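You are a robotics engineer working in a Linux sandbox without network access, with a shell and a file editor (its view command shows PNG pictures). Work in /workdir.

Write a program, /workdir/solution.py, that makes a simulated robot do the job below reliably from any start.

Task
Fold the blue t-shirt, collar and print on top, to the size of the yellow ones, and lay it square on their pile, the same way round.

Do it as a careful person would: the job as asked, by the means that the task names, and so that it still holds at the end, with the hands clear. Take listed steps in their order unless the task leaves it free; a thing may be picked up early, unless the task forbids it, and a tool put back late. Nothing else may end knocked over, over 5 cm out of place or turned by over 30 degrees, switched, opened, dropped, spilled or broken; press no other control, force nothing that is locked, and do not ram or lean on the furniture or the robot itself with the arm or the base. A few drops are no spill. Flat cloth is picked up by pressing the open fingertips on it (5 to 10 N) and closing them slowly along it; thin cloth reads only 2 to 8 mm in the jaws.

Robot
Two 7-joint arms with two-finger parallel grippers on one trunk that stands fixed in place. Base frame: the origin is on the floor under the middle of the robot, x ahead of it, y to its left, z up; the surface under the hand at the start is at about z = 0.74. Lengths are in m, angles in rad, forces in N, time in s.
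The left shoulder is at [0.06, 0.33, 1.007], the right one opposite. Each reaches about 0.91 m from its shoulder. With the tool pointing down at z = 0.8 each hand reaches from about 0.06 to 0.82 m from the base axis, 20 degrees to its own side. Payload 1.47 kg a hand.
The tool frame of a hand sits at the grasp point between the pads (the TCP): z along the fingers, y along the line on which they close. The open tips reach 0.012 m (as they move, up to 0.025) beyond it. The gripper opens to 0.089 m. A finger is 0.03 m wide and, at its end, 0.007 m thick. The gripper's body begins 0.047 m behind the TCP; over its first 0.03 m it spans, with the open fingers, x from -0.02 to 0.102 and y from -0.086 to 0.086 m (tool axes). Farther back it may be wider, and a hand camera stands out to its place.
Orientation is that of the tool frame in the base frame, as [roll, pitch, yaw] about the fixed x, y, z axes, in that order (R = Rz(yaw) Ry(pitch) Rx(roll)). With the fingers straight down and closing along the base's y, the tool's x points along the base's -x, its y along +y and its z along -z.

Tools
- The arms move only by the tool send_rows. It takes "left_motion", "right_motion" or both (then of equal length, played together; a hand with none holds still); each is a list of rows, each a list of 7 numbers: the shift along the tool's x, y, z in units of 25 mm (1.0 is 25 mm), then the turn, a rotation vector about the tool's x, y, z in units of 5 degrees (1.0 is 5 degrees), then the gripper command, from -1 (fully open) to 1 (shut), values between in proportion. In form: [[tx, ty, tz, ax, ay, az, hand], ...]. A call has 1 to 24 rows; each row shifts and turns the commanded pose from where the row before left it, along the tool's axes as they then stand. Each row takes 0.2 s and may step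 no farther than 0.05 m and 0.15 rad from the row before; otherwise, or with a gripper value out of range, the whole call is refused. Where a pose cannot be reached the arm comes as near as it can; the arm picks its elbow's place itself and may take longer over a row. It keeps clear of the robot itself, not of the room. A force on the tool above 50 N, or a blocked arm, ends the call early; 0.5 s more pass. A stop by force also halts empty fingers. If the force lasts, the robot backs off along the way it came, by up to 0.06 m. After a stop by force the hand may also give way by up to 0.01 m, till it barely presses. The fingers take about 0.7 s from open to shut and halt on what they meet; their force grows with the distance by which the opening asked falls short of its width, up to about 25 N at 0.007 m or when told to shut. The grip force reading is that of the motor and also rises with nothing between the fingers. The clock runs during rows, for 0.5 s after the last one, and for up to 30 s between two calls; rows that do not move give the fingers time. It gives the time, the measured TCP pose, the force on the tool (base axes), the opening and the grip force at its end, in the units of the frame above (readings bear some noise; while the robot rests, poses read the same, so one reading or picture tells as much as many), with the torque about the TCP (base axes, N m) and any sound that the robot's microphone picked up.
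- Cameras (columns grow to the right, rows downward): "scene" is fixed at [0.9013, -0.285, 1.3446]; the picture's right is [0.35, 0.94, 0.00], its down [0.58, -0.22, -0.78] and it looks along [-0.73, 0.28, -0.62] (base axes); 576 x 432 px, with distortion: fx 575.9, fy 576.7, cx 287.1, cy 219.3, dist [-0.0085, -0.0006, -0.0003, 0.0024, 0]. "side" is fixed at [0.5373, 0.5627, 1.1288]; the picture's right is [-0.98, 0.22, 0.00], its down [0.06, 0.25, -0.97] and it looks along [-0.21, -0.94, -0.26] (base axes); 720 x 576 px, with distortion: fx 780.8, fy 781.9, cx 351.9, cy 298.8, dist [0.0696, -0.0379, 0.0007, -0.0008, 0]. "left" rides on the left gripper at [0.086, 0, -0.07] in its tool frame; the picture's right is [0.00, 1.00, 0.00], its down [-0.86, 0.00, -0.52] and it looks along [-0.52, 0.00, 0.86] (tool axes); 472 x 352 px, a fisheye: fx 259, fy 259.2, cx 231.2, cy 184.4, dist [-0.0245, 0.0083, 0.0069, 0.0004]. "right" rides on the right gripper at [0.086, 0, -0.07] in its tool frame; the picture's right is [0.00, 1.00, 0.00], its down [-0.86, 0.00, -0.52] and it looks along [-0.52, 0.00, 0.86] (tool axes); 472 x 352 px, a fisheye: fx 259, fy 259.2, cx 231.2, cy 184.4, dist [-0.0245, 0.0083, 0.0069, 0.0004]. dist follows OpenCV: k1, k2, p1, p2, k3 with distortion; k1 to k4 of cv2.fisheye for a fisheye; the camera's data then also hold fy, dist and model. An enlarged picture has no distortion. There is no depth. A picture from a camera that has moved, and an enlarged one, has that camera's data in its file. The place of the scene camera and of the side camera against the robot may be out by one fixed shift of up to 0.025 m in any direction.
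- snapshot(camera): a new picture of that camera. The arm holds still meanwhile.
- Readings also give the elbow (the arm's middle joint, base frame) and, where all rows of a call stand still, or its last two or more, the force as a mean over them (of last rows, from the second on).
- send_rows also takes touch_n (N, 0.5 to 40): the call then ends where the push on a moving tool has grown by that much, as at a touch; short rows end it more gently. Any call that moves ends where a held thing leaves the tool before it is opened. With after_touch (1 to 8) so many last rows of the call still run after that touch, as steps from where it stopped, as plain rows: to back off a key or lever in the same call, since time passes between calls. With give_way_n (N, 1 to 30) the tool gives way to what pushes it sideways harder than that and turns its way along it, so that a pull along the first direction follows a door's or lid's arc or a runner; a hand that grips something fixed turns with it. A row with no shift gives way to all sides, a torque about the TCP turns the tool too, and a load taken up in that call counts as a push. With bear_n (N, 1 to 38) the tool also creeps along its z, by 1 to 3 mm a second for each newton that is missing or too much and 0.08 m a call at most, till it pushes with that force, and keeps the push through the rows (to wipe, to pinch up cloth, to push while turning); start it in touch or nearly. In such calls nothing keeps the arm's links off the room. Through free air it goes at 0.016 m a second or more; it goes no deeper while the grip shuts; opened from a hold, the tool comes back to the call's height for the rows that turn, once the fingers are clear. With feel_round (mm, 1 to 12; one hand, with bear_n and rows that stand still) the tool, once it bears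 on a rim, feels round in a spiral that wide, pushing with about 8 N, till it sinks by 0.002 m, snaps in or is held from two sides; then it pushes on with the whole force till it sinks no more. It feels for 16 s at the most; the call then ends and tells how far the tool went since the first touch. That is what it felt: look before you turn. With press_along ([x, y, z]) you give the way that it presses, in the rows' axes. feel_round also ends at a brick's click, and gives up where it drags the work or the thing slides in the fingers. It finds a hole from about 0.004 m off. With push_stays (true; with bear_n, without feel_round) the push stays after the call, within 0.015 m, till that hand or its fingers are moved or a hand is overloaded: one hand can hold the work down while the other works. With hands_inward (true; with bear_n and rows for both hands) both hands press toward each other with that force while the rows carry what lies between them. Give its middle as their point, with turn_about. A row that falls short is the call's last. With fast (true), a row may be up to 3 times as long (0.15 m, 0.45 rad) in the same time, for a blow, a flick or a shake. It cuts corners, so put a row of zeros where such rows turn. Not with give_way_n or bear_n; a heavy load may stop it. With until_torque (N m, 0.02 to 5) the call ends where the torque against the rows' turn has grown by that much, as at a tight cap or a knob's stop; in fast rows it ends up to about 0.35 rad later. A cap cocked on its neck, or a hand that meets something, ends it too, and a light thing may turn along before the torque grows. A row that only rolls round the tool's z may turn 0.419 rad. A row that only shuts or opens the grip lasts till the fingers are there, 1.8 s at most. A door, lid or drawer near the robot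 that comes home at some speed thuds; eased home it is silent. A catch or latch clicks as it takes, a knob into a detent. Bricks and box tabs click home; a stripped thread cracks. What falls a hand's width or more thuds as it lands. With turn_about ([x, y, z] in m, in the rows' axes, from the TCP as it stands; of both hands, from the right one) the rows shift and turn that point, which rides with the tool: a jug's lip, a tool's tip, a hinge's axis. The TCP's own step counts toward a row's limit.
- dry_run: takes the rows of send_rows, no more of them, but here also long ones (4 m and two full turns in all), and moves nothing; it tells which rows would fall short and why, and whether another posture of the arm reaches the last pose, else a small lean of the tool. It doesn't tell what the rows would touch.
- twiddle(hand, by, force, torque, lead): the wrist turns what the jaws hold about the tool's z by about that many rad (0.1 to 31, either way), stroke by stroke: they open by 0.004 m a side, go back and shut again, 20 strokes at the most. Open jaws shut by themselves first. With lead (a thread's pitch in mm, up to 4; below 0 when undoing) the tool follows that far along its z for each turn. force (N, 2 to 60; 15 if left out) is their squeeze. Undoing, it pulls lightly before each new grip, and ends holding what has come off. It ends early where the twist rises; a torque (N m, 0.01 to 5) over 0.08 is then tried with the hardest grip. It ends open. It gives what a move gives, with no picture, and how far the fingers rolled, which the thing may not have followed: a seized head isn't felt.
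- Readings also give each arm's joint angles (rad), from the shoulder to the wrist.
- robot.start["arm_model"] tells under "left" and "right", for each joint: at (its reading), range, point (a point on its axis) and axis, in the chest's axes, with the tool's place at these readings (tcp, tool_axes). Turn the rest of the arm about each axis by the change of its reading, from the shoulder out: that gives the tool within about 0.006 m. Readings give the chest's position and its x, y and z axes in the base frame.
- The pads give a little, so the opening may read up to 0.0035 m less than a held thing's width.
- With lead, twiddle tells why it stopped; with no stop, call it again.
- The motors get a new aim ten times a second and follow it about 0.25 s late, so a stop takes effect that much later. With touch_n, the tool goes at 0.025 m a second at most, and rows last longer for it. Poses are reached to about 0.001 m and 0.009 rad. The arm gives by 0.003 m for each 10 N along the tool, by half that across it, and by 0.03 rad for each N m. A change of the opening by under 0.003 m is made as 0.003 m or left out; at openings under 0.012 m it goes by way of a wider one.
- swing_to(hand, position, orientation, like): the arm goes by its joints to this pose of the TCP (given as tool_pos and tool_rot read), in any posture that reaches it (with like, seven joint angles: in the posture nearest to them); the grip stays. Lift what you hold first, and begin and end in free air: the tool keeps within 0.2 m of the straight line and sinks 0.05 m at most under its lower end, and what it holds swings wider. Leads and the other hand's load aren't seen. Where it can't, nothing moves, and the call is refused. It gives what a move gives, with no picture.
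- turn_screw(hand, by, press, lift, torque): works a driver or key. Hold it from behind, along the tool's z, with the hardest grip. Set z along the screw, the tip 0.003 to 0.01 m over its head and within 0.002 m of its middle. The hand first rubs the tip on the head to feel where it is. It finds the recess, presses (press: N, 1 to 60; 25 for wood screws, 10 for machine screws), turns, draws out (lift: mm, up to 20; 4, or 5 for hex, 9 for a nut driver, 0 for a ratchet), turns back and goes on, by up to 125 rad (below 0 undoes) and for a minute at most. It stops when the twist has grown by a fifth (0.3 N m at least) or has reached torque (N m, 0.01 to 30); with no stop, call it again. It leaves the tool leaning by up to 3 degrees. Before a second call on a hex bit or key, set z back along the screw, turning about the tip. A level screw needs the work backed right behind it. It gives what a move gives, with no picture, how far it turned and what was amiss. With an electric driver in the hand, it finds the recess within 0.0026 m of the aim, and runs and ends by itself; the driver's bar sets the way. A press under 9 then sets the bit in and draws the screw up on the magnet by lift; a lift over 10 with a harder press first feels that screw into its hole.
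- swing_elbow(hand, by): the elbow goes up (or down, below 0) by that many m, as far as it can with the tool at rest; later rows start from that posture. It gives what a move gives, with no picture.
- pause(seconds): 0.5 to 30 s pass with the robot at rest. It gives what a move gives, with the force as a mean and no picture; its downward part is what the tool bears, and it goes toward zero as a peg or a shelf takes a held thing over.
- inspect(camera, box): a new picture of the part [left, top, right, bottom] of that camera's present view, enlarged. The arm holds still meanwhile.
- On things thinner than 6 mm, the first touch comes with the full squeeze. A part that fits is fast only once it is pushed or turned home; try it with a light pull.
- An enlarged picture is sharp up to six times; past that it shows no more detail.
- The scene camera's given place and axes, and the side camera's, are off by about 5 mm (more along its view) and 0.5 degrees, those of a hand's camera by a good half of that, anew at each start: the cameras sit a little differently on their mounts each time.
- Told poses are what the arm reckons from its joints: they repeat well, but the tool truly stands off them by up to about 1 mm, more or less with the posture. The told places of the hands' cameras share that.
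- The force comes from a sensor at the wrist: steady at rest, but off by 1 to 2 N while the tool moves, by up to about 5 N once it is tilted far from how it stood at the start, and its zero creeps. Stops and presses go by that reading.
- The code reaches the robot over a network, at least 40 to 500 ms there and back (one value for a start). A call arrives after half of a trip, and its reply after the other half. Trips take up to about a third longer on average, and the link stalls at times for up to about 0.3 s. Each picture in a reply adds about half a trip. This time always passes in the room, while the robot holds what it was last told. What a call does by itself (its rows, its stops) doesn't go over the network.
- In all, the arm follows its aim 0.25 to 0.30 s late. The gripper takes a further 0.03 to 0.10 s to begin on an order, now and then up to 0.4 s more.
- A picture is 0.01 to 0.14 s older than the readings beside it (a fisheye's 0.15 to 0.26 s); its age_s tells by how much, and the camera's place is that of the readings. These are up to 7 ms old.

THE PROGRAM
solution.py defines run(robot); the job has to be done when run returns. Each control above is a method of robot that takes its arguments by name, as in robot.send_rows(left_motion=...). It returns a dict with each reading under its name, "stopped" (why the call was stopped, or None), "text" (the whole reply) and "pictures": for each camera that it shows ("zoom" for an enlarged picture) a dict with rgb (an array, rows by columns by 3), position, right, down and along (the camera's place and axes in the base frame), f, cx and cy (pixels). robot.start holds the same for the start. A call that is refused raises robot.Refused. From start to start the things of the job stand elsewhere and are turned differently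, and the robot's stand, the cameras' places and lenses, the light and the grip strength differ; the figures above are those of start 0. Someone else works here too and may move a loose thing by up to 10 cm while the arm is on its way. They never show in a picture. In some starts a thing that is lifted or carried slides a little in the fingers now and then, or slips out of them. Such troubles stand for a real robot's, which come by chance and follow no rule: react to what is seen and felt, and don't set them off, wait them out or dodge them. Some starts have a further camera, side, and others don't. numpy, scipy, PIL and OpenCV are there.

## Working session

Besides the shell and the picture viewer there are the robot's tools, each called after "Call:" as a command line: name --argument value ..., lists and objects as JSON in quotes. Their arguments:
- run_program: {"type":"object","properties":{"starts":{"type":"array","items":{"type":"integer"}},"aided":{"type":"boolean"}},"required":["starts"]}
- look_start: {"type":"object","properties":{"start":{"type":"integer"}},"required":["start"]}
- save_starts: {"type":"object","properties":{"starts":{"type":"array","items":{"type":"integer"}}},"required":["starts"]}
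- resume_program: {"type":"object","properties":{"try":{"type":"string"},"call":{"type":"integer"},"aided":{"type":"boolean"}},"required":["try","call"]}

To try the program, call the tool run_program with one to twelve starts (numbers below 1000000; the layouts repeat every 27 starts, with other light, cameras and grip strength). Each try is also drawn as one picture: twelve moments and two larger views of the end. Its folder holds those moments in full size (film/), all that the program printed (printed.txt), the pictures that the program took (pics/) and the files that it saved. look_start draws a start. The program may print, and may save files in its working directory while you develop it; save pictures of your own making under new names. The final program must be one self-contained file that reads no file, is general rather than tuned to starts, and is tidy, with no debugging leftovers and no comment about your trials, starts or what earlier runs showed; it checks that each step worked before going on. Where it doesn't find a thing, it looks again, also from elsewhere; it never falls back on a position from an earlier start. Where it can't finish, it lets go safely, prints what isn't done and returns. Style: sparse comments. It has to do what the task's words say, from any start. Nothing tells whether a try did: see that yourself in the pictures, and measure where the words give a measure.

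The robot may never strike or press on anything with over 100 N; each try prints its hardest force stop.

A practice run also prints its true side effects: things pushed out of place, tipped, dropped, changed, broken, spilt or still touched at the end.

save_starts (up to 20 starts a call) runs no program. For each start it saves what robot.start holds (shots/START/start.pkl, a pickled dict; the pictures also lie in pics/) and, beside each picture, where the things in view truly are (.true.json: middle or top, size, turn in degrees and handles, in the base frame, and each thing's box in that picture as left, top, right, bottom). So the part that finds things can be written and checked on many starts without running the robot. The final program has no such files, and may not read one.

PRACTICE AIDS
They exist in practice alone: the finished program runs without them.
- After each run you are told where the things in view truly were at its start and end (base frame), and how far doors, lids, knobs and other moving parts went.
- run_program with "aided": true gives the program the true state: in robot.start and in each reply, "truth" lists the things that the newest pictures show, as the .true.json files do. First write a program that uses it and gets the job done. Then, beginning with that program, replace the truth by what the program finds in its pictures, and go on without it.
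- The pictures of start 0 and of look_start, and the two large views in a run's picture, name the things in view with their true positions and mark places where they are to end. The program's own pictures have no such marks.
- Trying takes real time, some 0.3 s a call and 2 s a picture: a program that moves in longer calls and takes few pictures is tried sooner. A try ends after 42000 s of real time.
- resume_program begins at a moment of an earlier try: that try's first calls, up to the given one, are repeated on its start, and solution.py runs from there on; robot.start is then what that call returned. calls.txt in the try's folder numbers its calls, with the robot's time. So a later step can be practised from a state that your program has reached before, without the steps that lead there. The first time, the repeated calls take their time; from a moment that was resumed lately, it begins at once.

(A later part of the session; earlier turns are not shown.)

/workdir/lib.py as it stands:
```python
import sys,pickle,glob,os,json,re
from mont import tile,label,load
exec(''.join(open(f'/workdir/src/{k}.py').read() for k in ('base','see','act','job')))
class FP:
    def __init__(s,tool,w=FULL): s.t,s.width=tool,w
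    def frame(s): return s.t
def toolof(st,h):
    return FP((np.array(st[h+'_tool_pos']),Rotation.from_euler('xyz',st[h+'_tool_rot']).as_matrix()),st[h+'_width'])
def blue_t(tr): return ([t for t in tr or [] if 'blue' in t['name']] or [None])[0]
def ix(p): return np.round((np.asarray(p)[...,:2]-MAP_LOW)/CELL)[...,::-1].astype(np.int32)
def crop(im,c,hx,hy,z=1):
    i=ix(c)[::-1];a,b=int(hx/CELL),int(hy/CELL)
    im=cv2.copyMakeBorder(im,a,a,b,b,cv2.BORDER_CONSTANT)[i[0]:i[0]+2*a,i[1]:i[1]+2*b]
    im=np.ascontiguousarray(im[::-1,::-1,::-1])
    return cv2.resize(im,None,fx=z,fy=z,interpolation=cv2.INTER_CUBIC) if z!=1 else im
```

```bash
cd /workdir; cat ms.py; cat pv.py; cat fake5.py | head -120; ls runs | tail -30
```

```text
# ms.py RUN [starts]: width profiles of strip, parcel and final state (final in the true pile's frame)
from pv import *
def true_pile(s):
    tr=json.load(open(f'/workdir/shots/{s%27}/pics/000_left.true.json'))['things']
    for f in glob.glob(f'/workdir/shots/{s%27}/pics/*.true.json'): tr+=json.load(open(f))['things']
    t=max([t for t in tr if 'yellow' in t['name']],key=lambda t:t['centre'][2])
    return Frame(t['centre'][:2],np.radians(t['yaw']+90))
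def prof(L,us):
    o=[]
    for u in us:
        p=L[abs(L[:,0]-u)<0.006,1]
        o.append('%4d/%-4d'%(1000*p.max()+1,1000*p.min()-1) if len(p) else '   -     ')
    return ' '.join(o)
def wid(L,us):
    return ' '.join('%3d'%(1000*np.ptp(L[abs(L[:,0]-u)<0.006,1])+2) if (abs(L[:,0]-u)<0.006).any() else '  -' for u in us)
if __name__=='__main__':
  run=sys.argv[1]
  for s in starts_of(run,sys.argv[2] if len(sys.argv)>2 else 'all'):
    out='%6d(%2d)'%(s,s%27)
    f=files(run,s,'fold_sides_blue')
    if f:
        S=sight_of(rd(f[-1]),0.008);m=biggest(S.blue());F,miss=find_collar(m,0.1);L=F.local(places(m))
        out+=' strip '+wid(L,[0.035,0.1,0.16,0.22,0.3,0.41])
    f=files(run,s,'stack_blue')
    if f:
        S=sight_of(rd(f[0]),0.016);P=Parcel(S,biggest(S.blue()));L=P.local(P.points)
        out+=' | parcel %3dx%3d f%.2f '%(*(1000*P.size),P.fill)+wid(L,[0.07,0,-0.09])
    f=files(run,s,'stack_blue')[1:]
    if f:
        S=sight_of(rd(f[-1]),0.05);P=Parcel(S,biggest(S.blue()));T=true_pile(s);L=T.local(P.points)
        out+=' | final %3dx%3d f%.2f a%3d '%(*(1000*P.size),P.fill,np.degrees(wrap(P.angle-T.angle)))+wid(P.local(P.points),[0.07,0,-0.09])
        out+=' out far%3d near%3d left%3d right%3d'%tuple(1000*np.array([L[:,0].max()-.1135,-L[:,0].min()-.1135,L[:,1].max()-.0935,-L[:,1].min()-.0935]))
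    print(out)
# pv.py RUN starts pattern which hx hy cols [out]: ortho mosaics of saved finds (zoom pictures)
from lib import *
def proj_any(cam,P):
    if cam.get('model')=='fisheye' or (len(cam.get('dist',[]))==4): return project(cam,P)
    d=P-cam['position'];x,y,z=(d@np.asarray(cam[k]) for k in ('right','down','along'))
    uv=np.stack([cam['cx']+cam['f']*x/z,cam['cy']+cam.get('fy',cam['f'])*y/z],-1).astype(np.float32)
    return uv,((uv>=0)&(uv<np.array(cam['rgb'].shape[1::-1])-1)).all(-1)
def ortho(d,F,hx,hy,h=None,res=0.001):
    u,v=np.meshgrid(np.arange(hx,-hx,-res),np.arange(hy,-hy,-res),indexing='ij')
    P=np.dstack([F.place(np.dstack([u,v])),np.full(u.shape,TABLE_Z+(d['height'] if h is None else h))])
    uv,ok=proj_any(d['cam'],P);im=cv2.remap(d['cam']['rgb'],uv,None,cv2.INTER_CUBIC)
    if d.get('zoom'):
        uv,ok=proj_any(d['zoom'],P);im[ok]=cv2.remap(d['zoom']['rgb'],uv,None,cv2.INTER_LINEAR)[ok]
    return np.ascontiguousarray(im[:,:,::-1])
def rd(f): return pickle.load(open(f,'rb'))
def sight_of(d,h=None): return Sight(d['cam'],FP(d['tool'],d['width']),d['height'] if h is None else h)
def files(run,s,pat): return sorted(glob.glob(f'/workdir/runs/{run}_start{s}/p[0-9]*_{pat}.pkl'))
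def starts_of(run,arg): return sorted(int(p.split('start')[1]) for p in glob.glob(f'/workdir/runs/{run}_start*')) if arg=='all' else list(map(int,arg.split(',')))
if __name__=='__main__':
    run,st,pat,which,hx,hy,cols=sys.argv[1:8];res=float(sys.argv[8]) if len(sys.argv)>8 else 0.001;ims=[]
    for s in starts_of(run,st):
        fs=files(run,s,pat)
        if which!='all': fs=[fs[int(k)] for k in which.split(',') if -len(fs)<=int(k)<len(fs)]
        for f in fs:
            d=rd(f);m=biggest(sight_of(d).blue());p=places(m)
            if not len(p): continue
            ims.append(label(ortho(d,Frame((p.min(0)+p.max(0))/2,0),float(hx),float(hy),res=res),'%d %s'%(s,os.path.basename(f)[:3])))
    cv2.imwrite('v/a.png',tile(ims,int(cols)))
# kinematic dry run of the whole plan on a layout, with canned cloth shapes
import os,sys,pickle,json,glob
os.makedirs('/tmp/f',exist_ok=True);os.chdir('/tmp/f')
exec(open('/workdir/solution.py').read())
class FP:
    def __init__(s,tool,w=FULL): s.t,s.width=tool,w
    def frame(s): return s.t
def canned(tag,h=0.004,s=1):
    d=pickle.load(open(f'/workdir/runs/008_start{s}/sv_{tag}.pkl','rb'));S=Sight(d['cams'][0],FP(d['tool']),h)
    return places(biggest(S.blue())),[t for t in d['truth'] if 'blue' in t['name']][0]
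def raster(p):
    m=np.zeros(MAP_SHAPE,bool);i=np.round((p-MAP_LOW)/CELL).astype(int).clip(0,np.array(MAP_SHAPE)-1);m[i[:,0],i[:,1]]=1
    return ndimage.binary_closing(m,iterations=2)
def cuffs(t):
    oc=np.array(t['own_corners'])[2:,:2];return Frame(oc.mean(0),angle_of(oc[0]-oc[1]))
C={}
p,t=canned('0heap');C['heap']=cuffs(t).local(p)
C['lay']=Frame((0.66,-0.105),0).local(canned('1lay')[0])
for k,tag in (('f0','3hemr'),('f1','3heml'),('f2','4sides')): C[k]=Frame((0.77,-0.105),0).local(canned(tag)[0])
C['flat']=places(polygon(np.array([(u+0.2,v) for u,v in both_sides(COLLAR+FLANK)])))-[0.59,0.01]
p=canned('5half',0.016)[0];C['half']=p-(p.min(0)+p.max(0))/2
class Robot:
    class Refused(Exception): pass
    def __init__(s,n):
        s.start=pickle.load(open(f'/workdir/shots/{n}/start.pkl','rb'));s.st=dict(s.start);s.notes=[]
        for h in HANDS:
            s.st[h+'_joint angles']=list(s.st[h+'_joint angles'])
        s.gap=1;s.rows=0
    def send_rows(s,**k):
        st=s.st=dict(s.st)
        for h in HANDS:
            rows=k.get(h+'_motion')
            if not rows: continue
            assert len(rows)<=24
            p=np.array(st[h+'_tool_pos']);R=Rotation.from_euler('xyz',st[h+'_tool_rot']).as_matrix();q=list(st[h+'_joint angles'])
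            for r in rows[:(13 if len(rows)>10 else 2)] if 'touch_n' in k else rows:
                r=np.array(r);m=3 if k.get('fast') else 1
                assert np.linalg.norm(r[:3])*.025<=0.05*m and np.linalg.norm(r[3:6])*np.radians(5)<=0.15*m and abs(r[6])<=1,(r,)
                a0=azimuth(h,p);p=p+R@r[:3]*.025;R=R@Rotation.from_rotvec(r[3:6]*np.radians(5)).as_matrix();q[6]+=SIDE[h]*(-r[5]*np.radians(5)-wrap(azimuth(h,p)-a0))
                z=R[:,2];lean=unit(z[:2])*np.arccos(np.clip(-z[2],-1,1));sp=wrist_span(h,p+TIP*z,lean)
                if sp>0.644: s.notes.append((step_name(),h[0],'span',round(sp,2)))
                if np.linalg.norm(lean)>0.75: s.notes.append((step_name(),h[0],'lean',round(np.linalg.norm(lean),1)))
            q[0]=-SIDE[h]*azimuth(h,p)
            st[h+'_tool_pos']=list(p);st[h+'_tool_rot']=list(Rotation.from_matrix(R).as_euler('xyz'));st[h+'_joint angles']=q
            st[h+'_width']=max(0.006,(1-r[6])*0.089/2)
        st['stopped']='touch' if 'touch_n' in k else None
        st['clock']+=0.5+0.2*len(k.get('left_motion') or k.get('right_motion'))
        return st
    def pause(s,**k): return s.st
    def swing_to(s,**k): return s.st
class FS:
    height=0.004
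    def __init__(s,pr): s.pr=pr
    def print_on(s,m): return s.pr
    def yellow(s): return np.zeros(MAP_SHAPE,bool)
has_moved=lambda *a:False
Parcel.follow=lambda *a:False
if len(sys.argv)>1 and '=' in sys.argv[1]: V.update(eval('dict(%s)'%sys.argv.pop(1)))
class FJ(Job):
    def __init__(s,n):
        Job.__init__(s,Robot(n));s.n=n;s.out=[];s.rooms=[]
        tr=json.load(open(f'/workdir/shots/{n}/pics/000_left.true.json'))['things']
        s.t=[t for t in tr if 'blue' in t['name']][0];s.folds=0
    def picture(s,h,z): return FS(None)
    def survey(s):
        st=s.arms.robot.start
        w=[Sight(st['pictures'][h],s.arms.pose(h),0.0).table() for h in HANDS]
        s.table=np.maximum.accumulate(hull_of(w[0]|w[1]))
        e=np.median([s.table[:,j].argmax() for j in range(350,450)]);s.table[int(e):,:450]=True;s.edge=0.1+e*CELL
        s.measure_pile();s.where['blue']=np.array(s.t['centre'][:2])
    def measure_pile(s,h=None):
        x,y,a=PILES[s.n];s.pile=Parcel.__new__(Parcel);Frame.__init__(s.pile,(x,y),np.radians(a));s.pile.size=np.array([.223,.185]);s.pile_height=0.042
        s.look(s.pile.origin)
    def room_for(s,o,h,w):
        s.room=Job.room_for(s,o,h,w);s.rooms.append(s.room)
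        P=s.room.place(line_through(o+o[:1]))
        s.out.append('room %.2f %.2f %3.0f e%.3f p%.3f'%(*s.room.origin,np.degrees(s.room.angle),P[:,0].min()-s.edge,-sample(depth_in(polygon(s.pile.corners())),P).max()));return s.room
    def find(s,colour,height=0,hand=None):
        s.look(s.where['blue'],0,hand);st=step_name();pr=np.zeros(MAP_SHAPE,bool)
        if st=='spread': p=s.rooms[0].place(C['lay']) if s.rooms else cuffs(s.t).place(C['heap'])
        elif st=='fold_sides':
            p=s.room.place(C['f%d'%min(s.folds,2)]);s.folds+=1
        else:
            F=Frame(s.where['blue'],s.room.angle if dist(s.where['blue'],s.pile.origin)>0.01 else s.pile.angle);p=F.place(C['half']);pr=polygon(F.place([[-.07,.03],[-.07,-.03],[-.02,-.03],[-.02,.03]]))
        return FS(pr),raster(p)
    def pinch(s,g,*a):
        r=Job.pinch(s,g,*a)
        s.out.append('%s%s'%(''.join('%s%.1f'%(h[0],np.linalg.norm(s.arms.pose(h).lean)) for h in g),'/%d'%(1000*gap_between(s.arms.poses())) if len(g)>1 else ''));return r
for n in map(int,sys.argv[1:]) if len(sys.argv)>1 else range(27):
    j=FJ(n)
    try: j.do()
    except Trouble as e: j.out.append('TROUBLE %s %s'%(e,[f.name for f in traceback.extract_tb(e.__traceback__)][1:]))
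    N={}
    for a,b,c,v in j.arms.robot.notes: N[a[-4:]+' '+b+' '+c]=max(N.get(a[-4:]+' '+b+' '+c,0),float(v))
    print(n,' '.join(j.out),N or '',flush=True)
012_start54
012_start61
012_start63
012_start66
012_start73
012_start74
014_start100
014_start103
014_start107
014_start82
014_start83
014_start85
014_start86
014_start87
014_start89
014_start91
014_start92
014_start95
015_start100
015_start105
015_start106
015_start82
015_start84
015_start85
015_start87
015_start89
015_start91
015_start94
015_start97
015_start99
```

```bash
cd /workdir && python ms.py 015; python pv.py 015 all stack_blue -1 0.18 0.18 4
```

```text
    82( 1) strip 157 159 158 154 149 135 | parcel 230x188 f0.89 164 186 181 | final 222x216 f0.85 a  0 198 205 181 out far -3 near -1 left  8 right 19
    84( 3) strip 145 156 149 147 138 124 | parcel 228x173 f0.89 151 172 162 | final 225x181 f0.90 a  0 180 180 158 out far -1 near  0 left  2 right -9
    85( 4) strip 153 170 168 166 161 147 | parcel 217x189 f0.87 167 187 183 | final 211x198 f0.89 a  0 184 198 178 out far-12 near -4 left  6 right  2
    87( 6) strip 143 155 159 155 145 129 | parcel 218x188 f0.85 160 176 186 | final 224x201 f0.88 a  2 192 198 190 out far -5 near -1 left 14 right  1
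    89( 8) strip 158 167 167 166 161 150 | parcel 229x189 f0.89 166 176 184 | final 222x215 f0.88 a -2 214 201 180 out far-11 near  6 left 17 right 10
    91(10) strip 147 159 163 164 165 143 | parcel 245x185 f0.86 156 171 182 | final 235x189 f0.89 a  2 174 185 188 out far -2 near 10 left  8 right -7
    94(13) strip 159 171 167 168 161 140 | parcel 233x191 f0.91 174 190 182 | final 229x217 f0.87 a -2 217 209 185 out far -2 near  5 left 11 right 17
    97(16) strip 140 149 151 150 143 124 | parcel 242x171 f0.90 147 170 168 | final 238x188 f0.89 a  5 184 187 167 out far 10 near  2 left 13 right -7
    99(18) strip 151 165 171 171 166 143 | parcel 234x191 f0.87 159 177 191 | final 233x201 f0.90 a  0 185 196 196 out far -1 near  6 left 11 right  1
   100(19) strip 146 158 162 162 160 138 | parcel 234x185 f0.86 154 167 181 | final 233x194 f0.90 a  0 180 190 188 out far  7 near -2 left 10 right -5
   105(24) strip 138 150 149 147 142 123 | parcel 213x169 f0.91 154 162 167 | final 218x177 f0.91 a -2 177 177 163 out far-20 near  8 left  0 right -7
   106(25) strip 141 151 162 165 164 142 | parcel 231x180 f0.87 148 174 178 | final 226x191 f0.89 a  3 178 189 182 out far  1 near -2 left  9 right -2
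```

View /workdir/v/a.png

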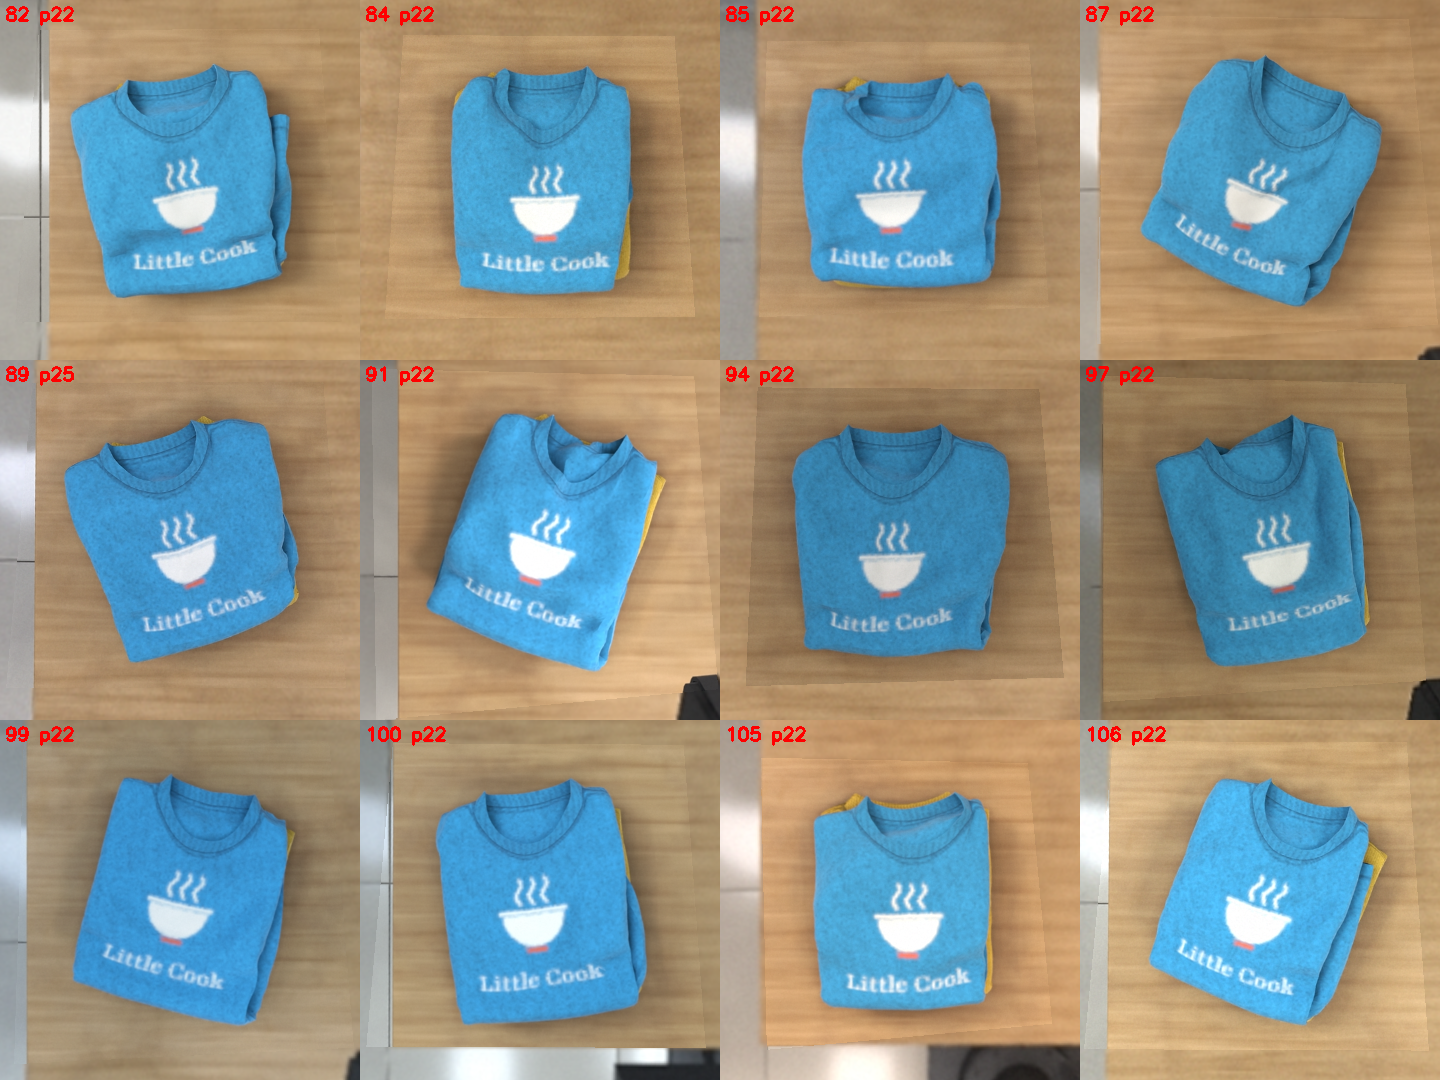

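```bash
cd /workdir && cat t9.py; python t9.py 2>&1 | tail -90
```

```text
from pv import *
def meas(S,m):
    P=Parcel(S,m);b=P.local(places(biggest(S.print_on(m))).mean(0));L=P.local(P.points)
    return '%3d = %3d + %3d v%3d'%(1000*P.size[0],1000*(b[0]+P.size[0]/2),1000*(P.size[0]/2-b[0]),1000*b[1])
for run in ('012','014','015'):
  for s in starts_of(run,'all'):
    fs=files(run,s,'stack_blue')+files(run,s,'do_blue')
    if len(fs)<2: continue
    S=sight_of(rd(fs[0]));T=sight_of(rd(fs[-1]));Y=sight_of(rd(files(run,s,'measure_pile_yellow')[-1]),0.028)
    print(run,'%3d'%s,'parcel',meas(S,biggest(S.blue())),'| final',meas(T,biggest(T.blue())),'| yellow',meas(Y,hull_of(biggest(Y.yellow()&(depth_in(polygon(Parcel(T,biggest(T.blue())).corners()))>-0.05)))))
012  42 parcel 211 =  82 + 128 v 10 | final 218 =  76 + 141 v  4 | yellow 231 =  85 + 145 v  0
012  44 parcel 218 =  72 + 145 v 22 | final 214 =  61 + 152 v 21 | yellow 227 =  82 + 145 v  0
012  47 parcel 227 =  89 + 137 v  1 | final 226 =  81 + 144 v -3 | yellow 226 =  81 + 144 v  0
012  48 parcel 226 =  93 + 132 v -1 | final 224 =  85 + 139 v  8 | yellow 229 =  82 + 146 v  0
012  50 parcel 220 =  83 + 136 v  5 | final 219 =  78 + 140 v  6 | yellow 226 =  80 + 145 v  0
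012  54 parcel 236 =  93 + 143 v  7 | final 223 =  86 + 136 v 13 | yellow 230 =  83 + 146 v  0
012  61 parcel 237 =  92 + 144 v  4 | final 225 =  84 + 140 v  5 | yellow 228 =  82 + 146 v  0
012  63 parcel 216 =  78 + 137 v  0 | final 209 =  71 + 138 v -2 | yellow 227 =  86 + 140 v -1
012  66 parcel 226 =  84 + 141 v -2 | final 220 =  81 + 139 v  7 | yellow 223 =  80 + 143 v  0
012  73 parcel 226 =  89 + 137 v  8 | final 223 =  82 + 140 v  4 | yellow 230 =  82 + 147 v  0
012  74 parcel 232 =  91 + 140 v  3 | final 223 =  86 + 137 v 11 | yellow 229 =  82 + 147 v  0
014  82 parcel 212 =  79 + 132 v  0 | final 211 =  72 + 138 v -1 | yellow 226 =  81 + 145 v  0
014  83 parcel 213 =  89 + 124 v  7 | final 218 =  80 + 137 v  6 | yellow 228 =  81 + 147 v  0
014  85 parcel 229 =  98 + 130 v  0 | final 217 =  89 + 128 v  1 | yellow 223 =  79 + 144 v -2
014  86 parcel 219 =  72 + 147 v  4 | final 213 =  65 + 148 v -3 | yellow 227 =  82 + 145 v -3
014  87 parcel 216 =  82 + 133 v  8 | final 212 =  76 + 135 v  9 | yellow 224 =  81 + 143 v -1
014  89 parcel 232 =  93 + 139 v  3 | final 226 =  88 + 138 v 10 | yellow 228 =  82 + 146 v  0
014  91 parcel 227 =  90 + 137 v  4 | final 220 =  71 + 148 v 11 | yellow 231 =  83 + 148 v  0
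014  92 parcel 217 =  81 + 136 v 10 | final 217 =  77 + 140 v 11 | yellow 223 =  80 + 143 v -1
014  95 parcel 230 =  89 + 141 v  9 | final 222 =  82 + 139 v 10 | yellow 227 =  82 + 144 v  0
014 100 parcel 224 =  89 + 135 v 11 | final 220 =  81 + 138 v  5 | yellow 225 =  81 + 144 v  0
014 103 parcel 209 =  70 + 139 v  9 | final 215 =  66 + 149 v  9 | yellow 226 =  80 + 145 v  0
014 107 parcel 232 =  96 + 136 v  0 | final 228 =  90 + 137 v -7 | yellow 227 =  81 + 145 v  1
015  82 parcel 231 = 100 + 131 v  6 | final 221 =  89 + 131 v  7 | yellow 227 =  81 + 145 v  0
015  84 parcel 229 =  90 + 138 v  0 | final 223 =  84 + 138 v -2 | yellow 225 =  80 + 145 v -1
015  85 parcel 217 =  88 + 129 v 14 | final 209 =  88 + 121 v 11 | yellow 223 =  79 + 144 v -2
015  87 parcel 219 =  93 + 125 v  0 | final 222 =  81 + 140 v  2 | yellow 224 =  81 + 143 v  0
015  89 parcel 229 =  90 + 138 v  7 | final 219 =  84 + 135 v  3 | yellow 228 =  82 + 146 v -1
015  91 parcel 245 = 106 + 138 v  3 | final 234 =  94 + 139 v  1 | yellow 231 =  83 + 148 v  0
015  94 parcel 234 =  95 + 139 v  2 | final 228 =  85 + 143 v 12 | yellow 228 =  82 + 146 v  0
015  97 parcel 243 = 104 + 138 v -2 | final 234 =  97 + 137 v -2 | yellow 227 =  81 + 145 v -1
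015  99 parcel 235 = 101 + 134 v  5 | final 229 =  90 + 139 v  7 | yellow 225 =  88 + 137 v  0
015 100 parcel 236 = 106 + 129 v  5 | final 235 =  96 + 139 v  9 | yellow 225 =  80 + 144 v  0
015 105 parcel 213 =  86 + 126 v -3 | final 212 =  82 + 129 v -7 | yellow 224 =  80 + 143 v -2
015 106 parcel 231 =  95 + 135 v  8 | final 225 =  83 + 141 v  6 | yellow 227 =  82 + 145 v -1
```

```bash
cd /workdir && python pv.py 015 82,84,85,91,105,106 fold_sides_blue 0,-1 0.27 0.27 4 0.0015
```

```text
(no output)
```

```bash
cd /workdir && cat t8.py; python t8.py 2>&1 | tail -90
```

```text
from pv import *
rows=[]
for run in ('012','014','015'):
  for s in starts_of(run,'all'):
    log=open(f'runs/{run}_start{s}/log.txt').read().split('\n')
    Vv=eval([l for l in log if l.startswith('VAR')][0][4:])
    ang=np.radians(float([l for l in log if l.startswith('ROOM')][-1].split()[-1]))
    fs=files(run,s,'fold_sides_blue')[:3]
    if len(fs)<3: continue
    Ls=[]
    for f in fs:
        S=sight_of(rd(f));m=biggest(S.blue());F,_=find_collar(m,ang);Ls.append(F.local(places(m)))
    line=0.0945-Vv['line']
    for k,sd in ((0,-1),(1,1)):
        fl=next_flap(Ls[k],line)
        if fl is None or np.sign(fl[1])!=sd: continue
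        u,v=fl;v=abs(v);sh=Vv['shift'] if run!='012' else np.interp(v,[.19,.225],[0,Vv['shift']])
        end=2*line-(v-0.009)
        L=Ls[k+1];e=[(sd*L[abs(L[:,0]-x)<0.006,1]).max() for x in (0.04,0.12,0.2,0.3)]
        rows.append((int(run),s,sd,u,v,u+sh,end,*e))
R=np.array(rows);np.save('/tmp/R.npy',R)
for r in R: print('%d %3d %2d tip %.3f %.3f end %.3f %.3f edges %.3f %.3f %.3f %.3f'%tuple(r))
ok=R[:,4]>0.195
for j,n in zip(range(7,11),(0.04,0.12,0.2,0.3)):
    A=np.c_[np.ones(len(R)),R[:,2],R[:,3]-.13,R[:,4]-.22,R[:,5]-.11,R[:,6]+.06][ok];c=np.linalg.lstsq(A,R[ok,j],rcond=None)[0]
    print(n,'const side utip vtip uend vend',c.round(3),'res %.4f'%np.std(A@c-R[ok,j]))
12  42 -1 tip 0.104 0.182 end 0.104 -0.032 edges 0.060 0.068 0.070 0.074
12  42  1 tip 0.141 0.225 end 0.106 -0.075 edges 0.083 0.085 0.081 0.076
12  44 -1 tip 0.085 0.172 end 0.085 -0.008 edges 0.073 0.078 0.082 0.093
12  44  1 tip 0.137 0.230 end 0.102 -0.066 edges 0.070 0.072 0.072 0.069
12  46 -1 tip 0.131 0.230 end 0.096 -0.066 edges 0.067 0.072 0.073 0.070
12  46  1 tip 0.136 0.221 end 0.105 -0.057 edges 0.083 0.084 0.079 0.075
12  47 -1 tip 0.129 0.236 end 0.094 -0.086 edges 0.072 0.073 0.072 0.070
12  47  1 tip 0.134 0.225 end 0.099 -0.075 edges 0.066 0.065 0.065 0.063
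12  48 -1 tip 0.124 0.232 end 0.114 -0.082 edges 0.059 0.067 0.071 0.075
12  48  1 tip 0.134 0.235 end 0.124 -0.085 edges 0.074 0.077 0.080 0.078
12  50 -1 tip 0.148 0.209 end 0.142 -0.059 edges 0.066 0.075 0.083 0.086
12  50  1 tip 0.135 0.226 end 0.125 -0.076 edges 0.067 0.077 0.081 0.082
12  54 -1 tip 0.146 0.208 end 0.141 -0.044 edges 0.071 0.081 0.083 0.085
12  54  1 tip 0.140 0.216 end 0.133 -0.052 edges 0.082 0.089 0.095 0.096
12  61 -1 tip 0.120 0.220 end 0.112 -0.056 edges 0.074 0.078 0.081 0.081
12  61  1 tip 0.143 0.212 end 0.136 -0.048 edges 0.077 0.086 0.091 0.091
12  63 -1 tip 0.118 0.240 end 0.083 -0.076 edges 0.077 0.075 0.072 0.072
12  63  1 tip 0.129 0.226 end 0.094 -0.062 edges 0.083 0.079 0.078 0.071
12  66 -1 tip 0.124 0.224 end 0.090 -0.074 edges 0.073 0.073 0.071 0.072
12  66  1 tip 0.141 0.210 end 0.121 -0.060 edges 0.074 0.081 0.078 0.073
12  73 -1 tip 0.139 0.231 end 0.129 -0.081 edges 0.062 0.070 0.075 0.078
12  73  1 tip 0.127 0.224 end 0.117 -0.074 edges 0.071 0.075 0.077 0.077
12  74 -1 tip 0.125 0.234 end 0.115 -0.070 edges 0.065 0.069 0.070 0.071
12  74  1 tip 0.137 0.231 end 0.127 -0.067 edges 0.076 0.080 0.085 0.087
14  82 -1 tip 0.147 0.214 end 0.147 -0.040 edges 0.064 0.074 0.080 0.089
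14  82  1 tip 0.147 0.214 end 0.147 -0.040 edges 0.084 0.089 0.102 0.090
14  83 -1 tip 0.142 0.212 end 0.127 -0.038 edges 0.082 0.090 0.093 0.088
14  83  1 tip 0.149 0.218 end 0.134 -0.044 edges 0.080 0.092 0.091 0.085
14  85 -1 tip 0.137 0.222 end 0.137 -0.060 edges 0.076 0.084 0.087 0.091
14  85  1 tip 0.150 0.211 end 0.150 -0.049 edges 0.068 0.079 0.085 0.087
14  86 -1 tip 0.147 0.214 end 0.135 -0.052 edges 0.073 0.086 0.088 0.084
14  86  1 tip 0.149 0.208 end 0.137 -0.046 edges 0.091 0.084 0.080 0.081
14  87 -1 tip 0.157 0.204 end 0.157 -0.030 edges 0.071 0.082 0.090 0.082
14  87  1 tip 0.148 0.215 end 0.148 -0.041 edges 0.074 0.087 0.092 0.081
14  89 -1 tip 0.143 0.225 end 0.128 -0.051 edges 0.084 0.087 0.083 0.089
14  89  1 tip 0.148 0.211 end 0.133 -0.037 edges 0.089 0.097 0.100 0.091
14  91 -1 tip 0.167 0.190 end 0.167 -0.028 edges 0.072 0.088 0.095 0.086
14  91  1 tip 0.140 0.207 end 0.140 -0.045 edges 0.063 0.076 0.080 0.084
14  92 -1 tip 0.151 0.218 end 0.139 -0.056 edges 0.067 0.074 0.081 0.085
14  92  1 tip 0.157 0.198 end 0.145 -0.036 edges 0.084 0.096 0.097 0.084
14  95 -1 tip 0.158 0.202 end 0.158 -0.028 edges 0.073 0.086 0.095 0.083
14  95  1 tip 0.153 0.197 end 0.153 -0.023 edges 0.079 0.090 0.089 0.079
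14 100 -1 tip 0.149 0.215 end 0.134 -0.041 edges 0.075 0.082 0.086 0.085
14 100  1 tip 0.143 0.195 end 0.128 -0.021 edges 0.083 0.097 0.098 0.091
14 103 -1 tip 0.136 0.227 end 0.136 -0.065 edges 0.070 0.080 0.084 0.088
14 103  1 tip 0.144 0.218 end 0.144 -0.056 edges 0.075 0.084 0.090 0.092
14 107 -1 tip 0.145 0.219 end 0.133 -0.057 edges 0.070 0.076 0.081 0.081
14 107  1 tip 0.160 0.199 end 0.148 -0.037 edges 0.076 0.089 0.094 0.086
15  82 -1 tip 0.141 0.220 end 0.109 -0.060 edges 0.071 0.074 0.074 0.072
15  82  1 tip 0.137 0.211 end 0.105 -0.051 edges 0.084 0.084 0.081 0.076
15  84 -1 tip 0.137 0.218 end 0.105 -0.058 edges 0.070 0.075 0.075 0.073
15  84  1 tip 0.145 0.222 end 0.113 -0.062 edges 0.073 0.072 0.072 0.068
15  85 -1 tip 0.143 0.211 end 0.111 -0.051 edges 0.078 0.080 0.078 0.076
15  85  1 tip 0.145 0.212 end 0.113 -0.052 edges 0.076 0.088 0.089 0.085
15  87 -1 tip 0.148 0.204 end 0.128 -0.054 edges 0.072 0.076 0.076 0.072
15  87  1 tip 0.130 0.209 end 0.110 -0.059 edges 0.074 0.080 0.081 0.074
15  89 -1 tip 0.150 0.223 end 0.118 -0.063 edges 0.080 0.083 0.082 0.078
15  89  1 tip 0.152 0.210 end 0.120 -0.050 edges 0.080 0.084 0.084 0.083
15  91 -1 tip 0.152 0.209 end 0.132 -0.059 edges 0.073 0.080 0.083 0.082
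15  91  1 tip 0.149 0.208 end 0.129 -0.058 edges 0.073 0.077 0.079 0.082
15  94 -1 tip 0.150 0.171 end 0.130 -0.021 edges 0.081 0.087 0.086 0.081
15  94  1 tip 0.144 0.220 end 0.124 -0.070 edges 0.076 0.083 0.083 0.080
15  97 -1 tip 0.141 0.225 end 0.109 -0.065 edges 0.064 0.069 0.070 0.068
15  97  1 tip 0.142 0.219 end 0.110 -0.059 edges 0.076 0.080 0.079 0.075
15  99 -1 tip 0.152 0.206 end 0.132 -0.056 edges 0.074 0.079 0.082 0.079
15  99  1 tip 0.153 0.191 end 0.133 -0.041 edges 0.080 0.090 0.090 0.087
15 100 -1 tip 0.143 0.216 end 0.123 -0.066 edges 0.067 0.073 0.074 0.074
15 100  1 tip 0.147 0.201 end 0.127 -0.051 edges 0.077 0.084 0.087 0.084
15 105 -1 tip 0.127 0.238 end 0.095 -0.078 edges 0.068 0.071 0.069 0.069
15 105  1 tip 0.143 0.220 end 0.111 -0.060 edges 0.069 0.073 0.075 0.071
15 106 -1 tip 0.145 0.213 end 0.125 -0.063 edges 0.062 0.069 0.072 0.074
15 106  1 tip 0.148 0.215 end 0.128 -0.065 edges 0.074 0.081 0.089 0.087
0.04 const side utip vtip uend vend [ 0.074  0.003  0.165  0.188 -0.182  0.351] res 0.0051
0.12 const side utip vtip uend vend [0.078 0.002 0.035 0.104 0.007 0.368] res 0.0046
0.2 const side utip vtip uend vend [ 0.079  0.002 -0.038  0.132  0.205  0.325] res 0.0045
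0.3 const side utip vtip uend vend [ 0.077  0.001 -0.207  0.111  0.345  0.147] res 0.0047
```

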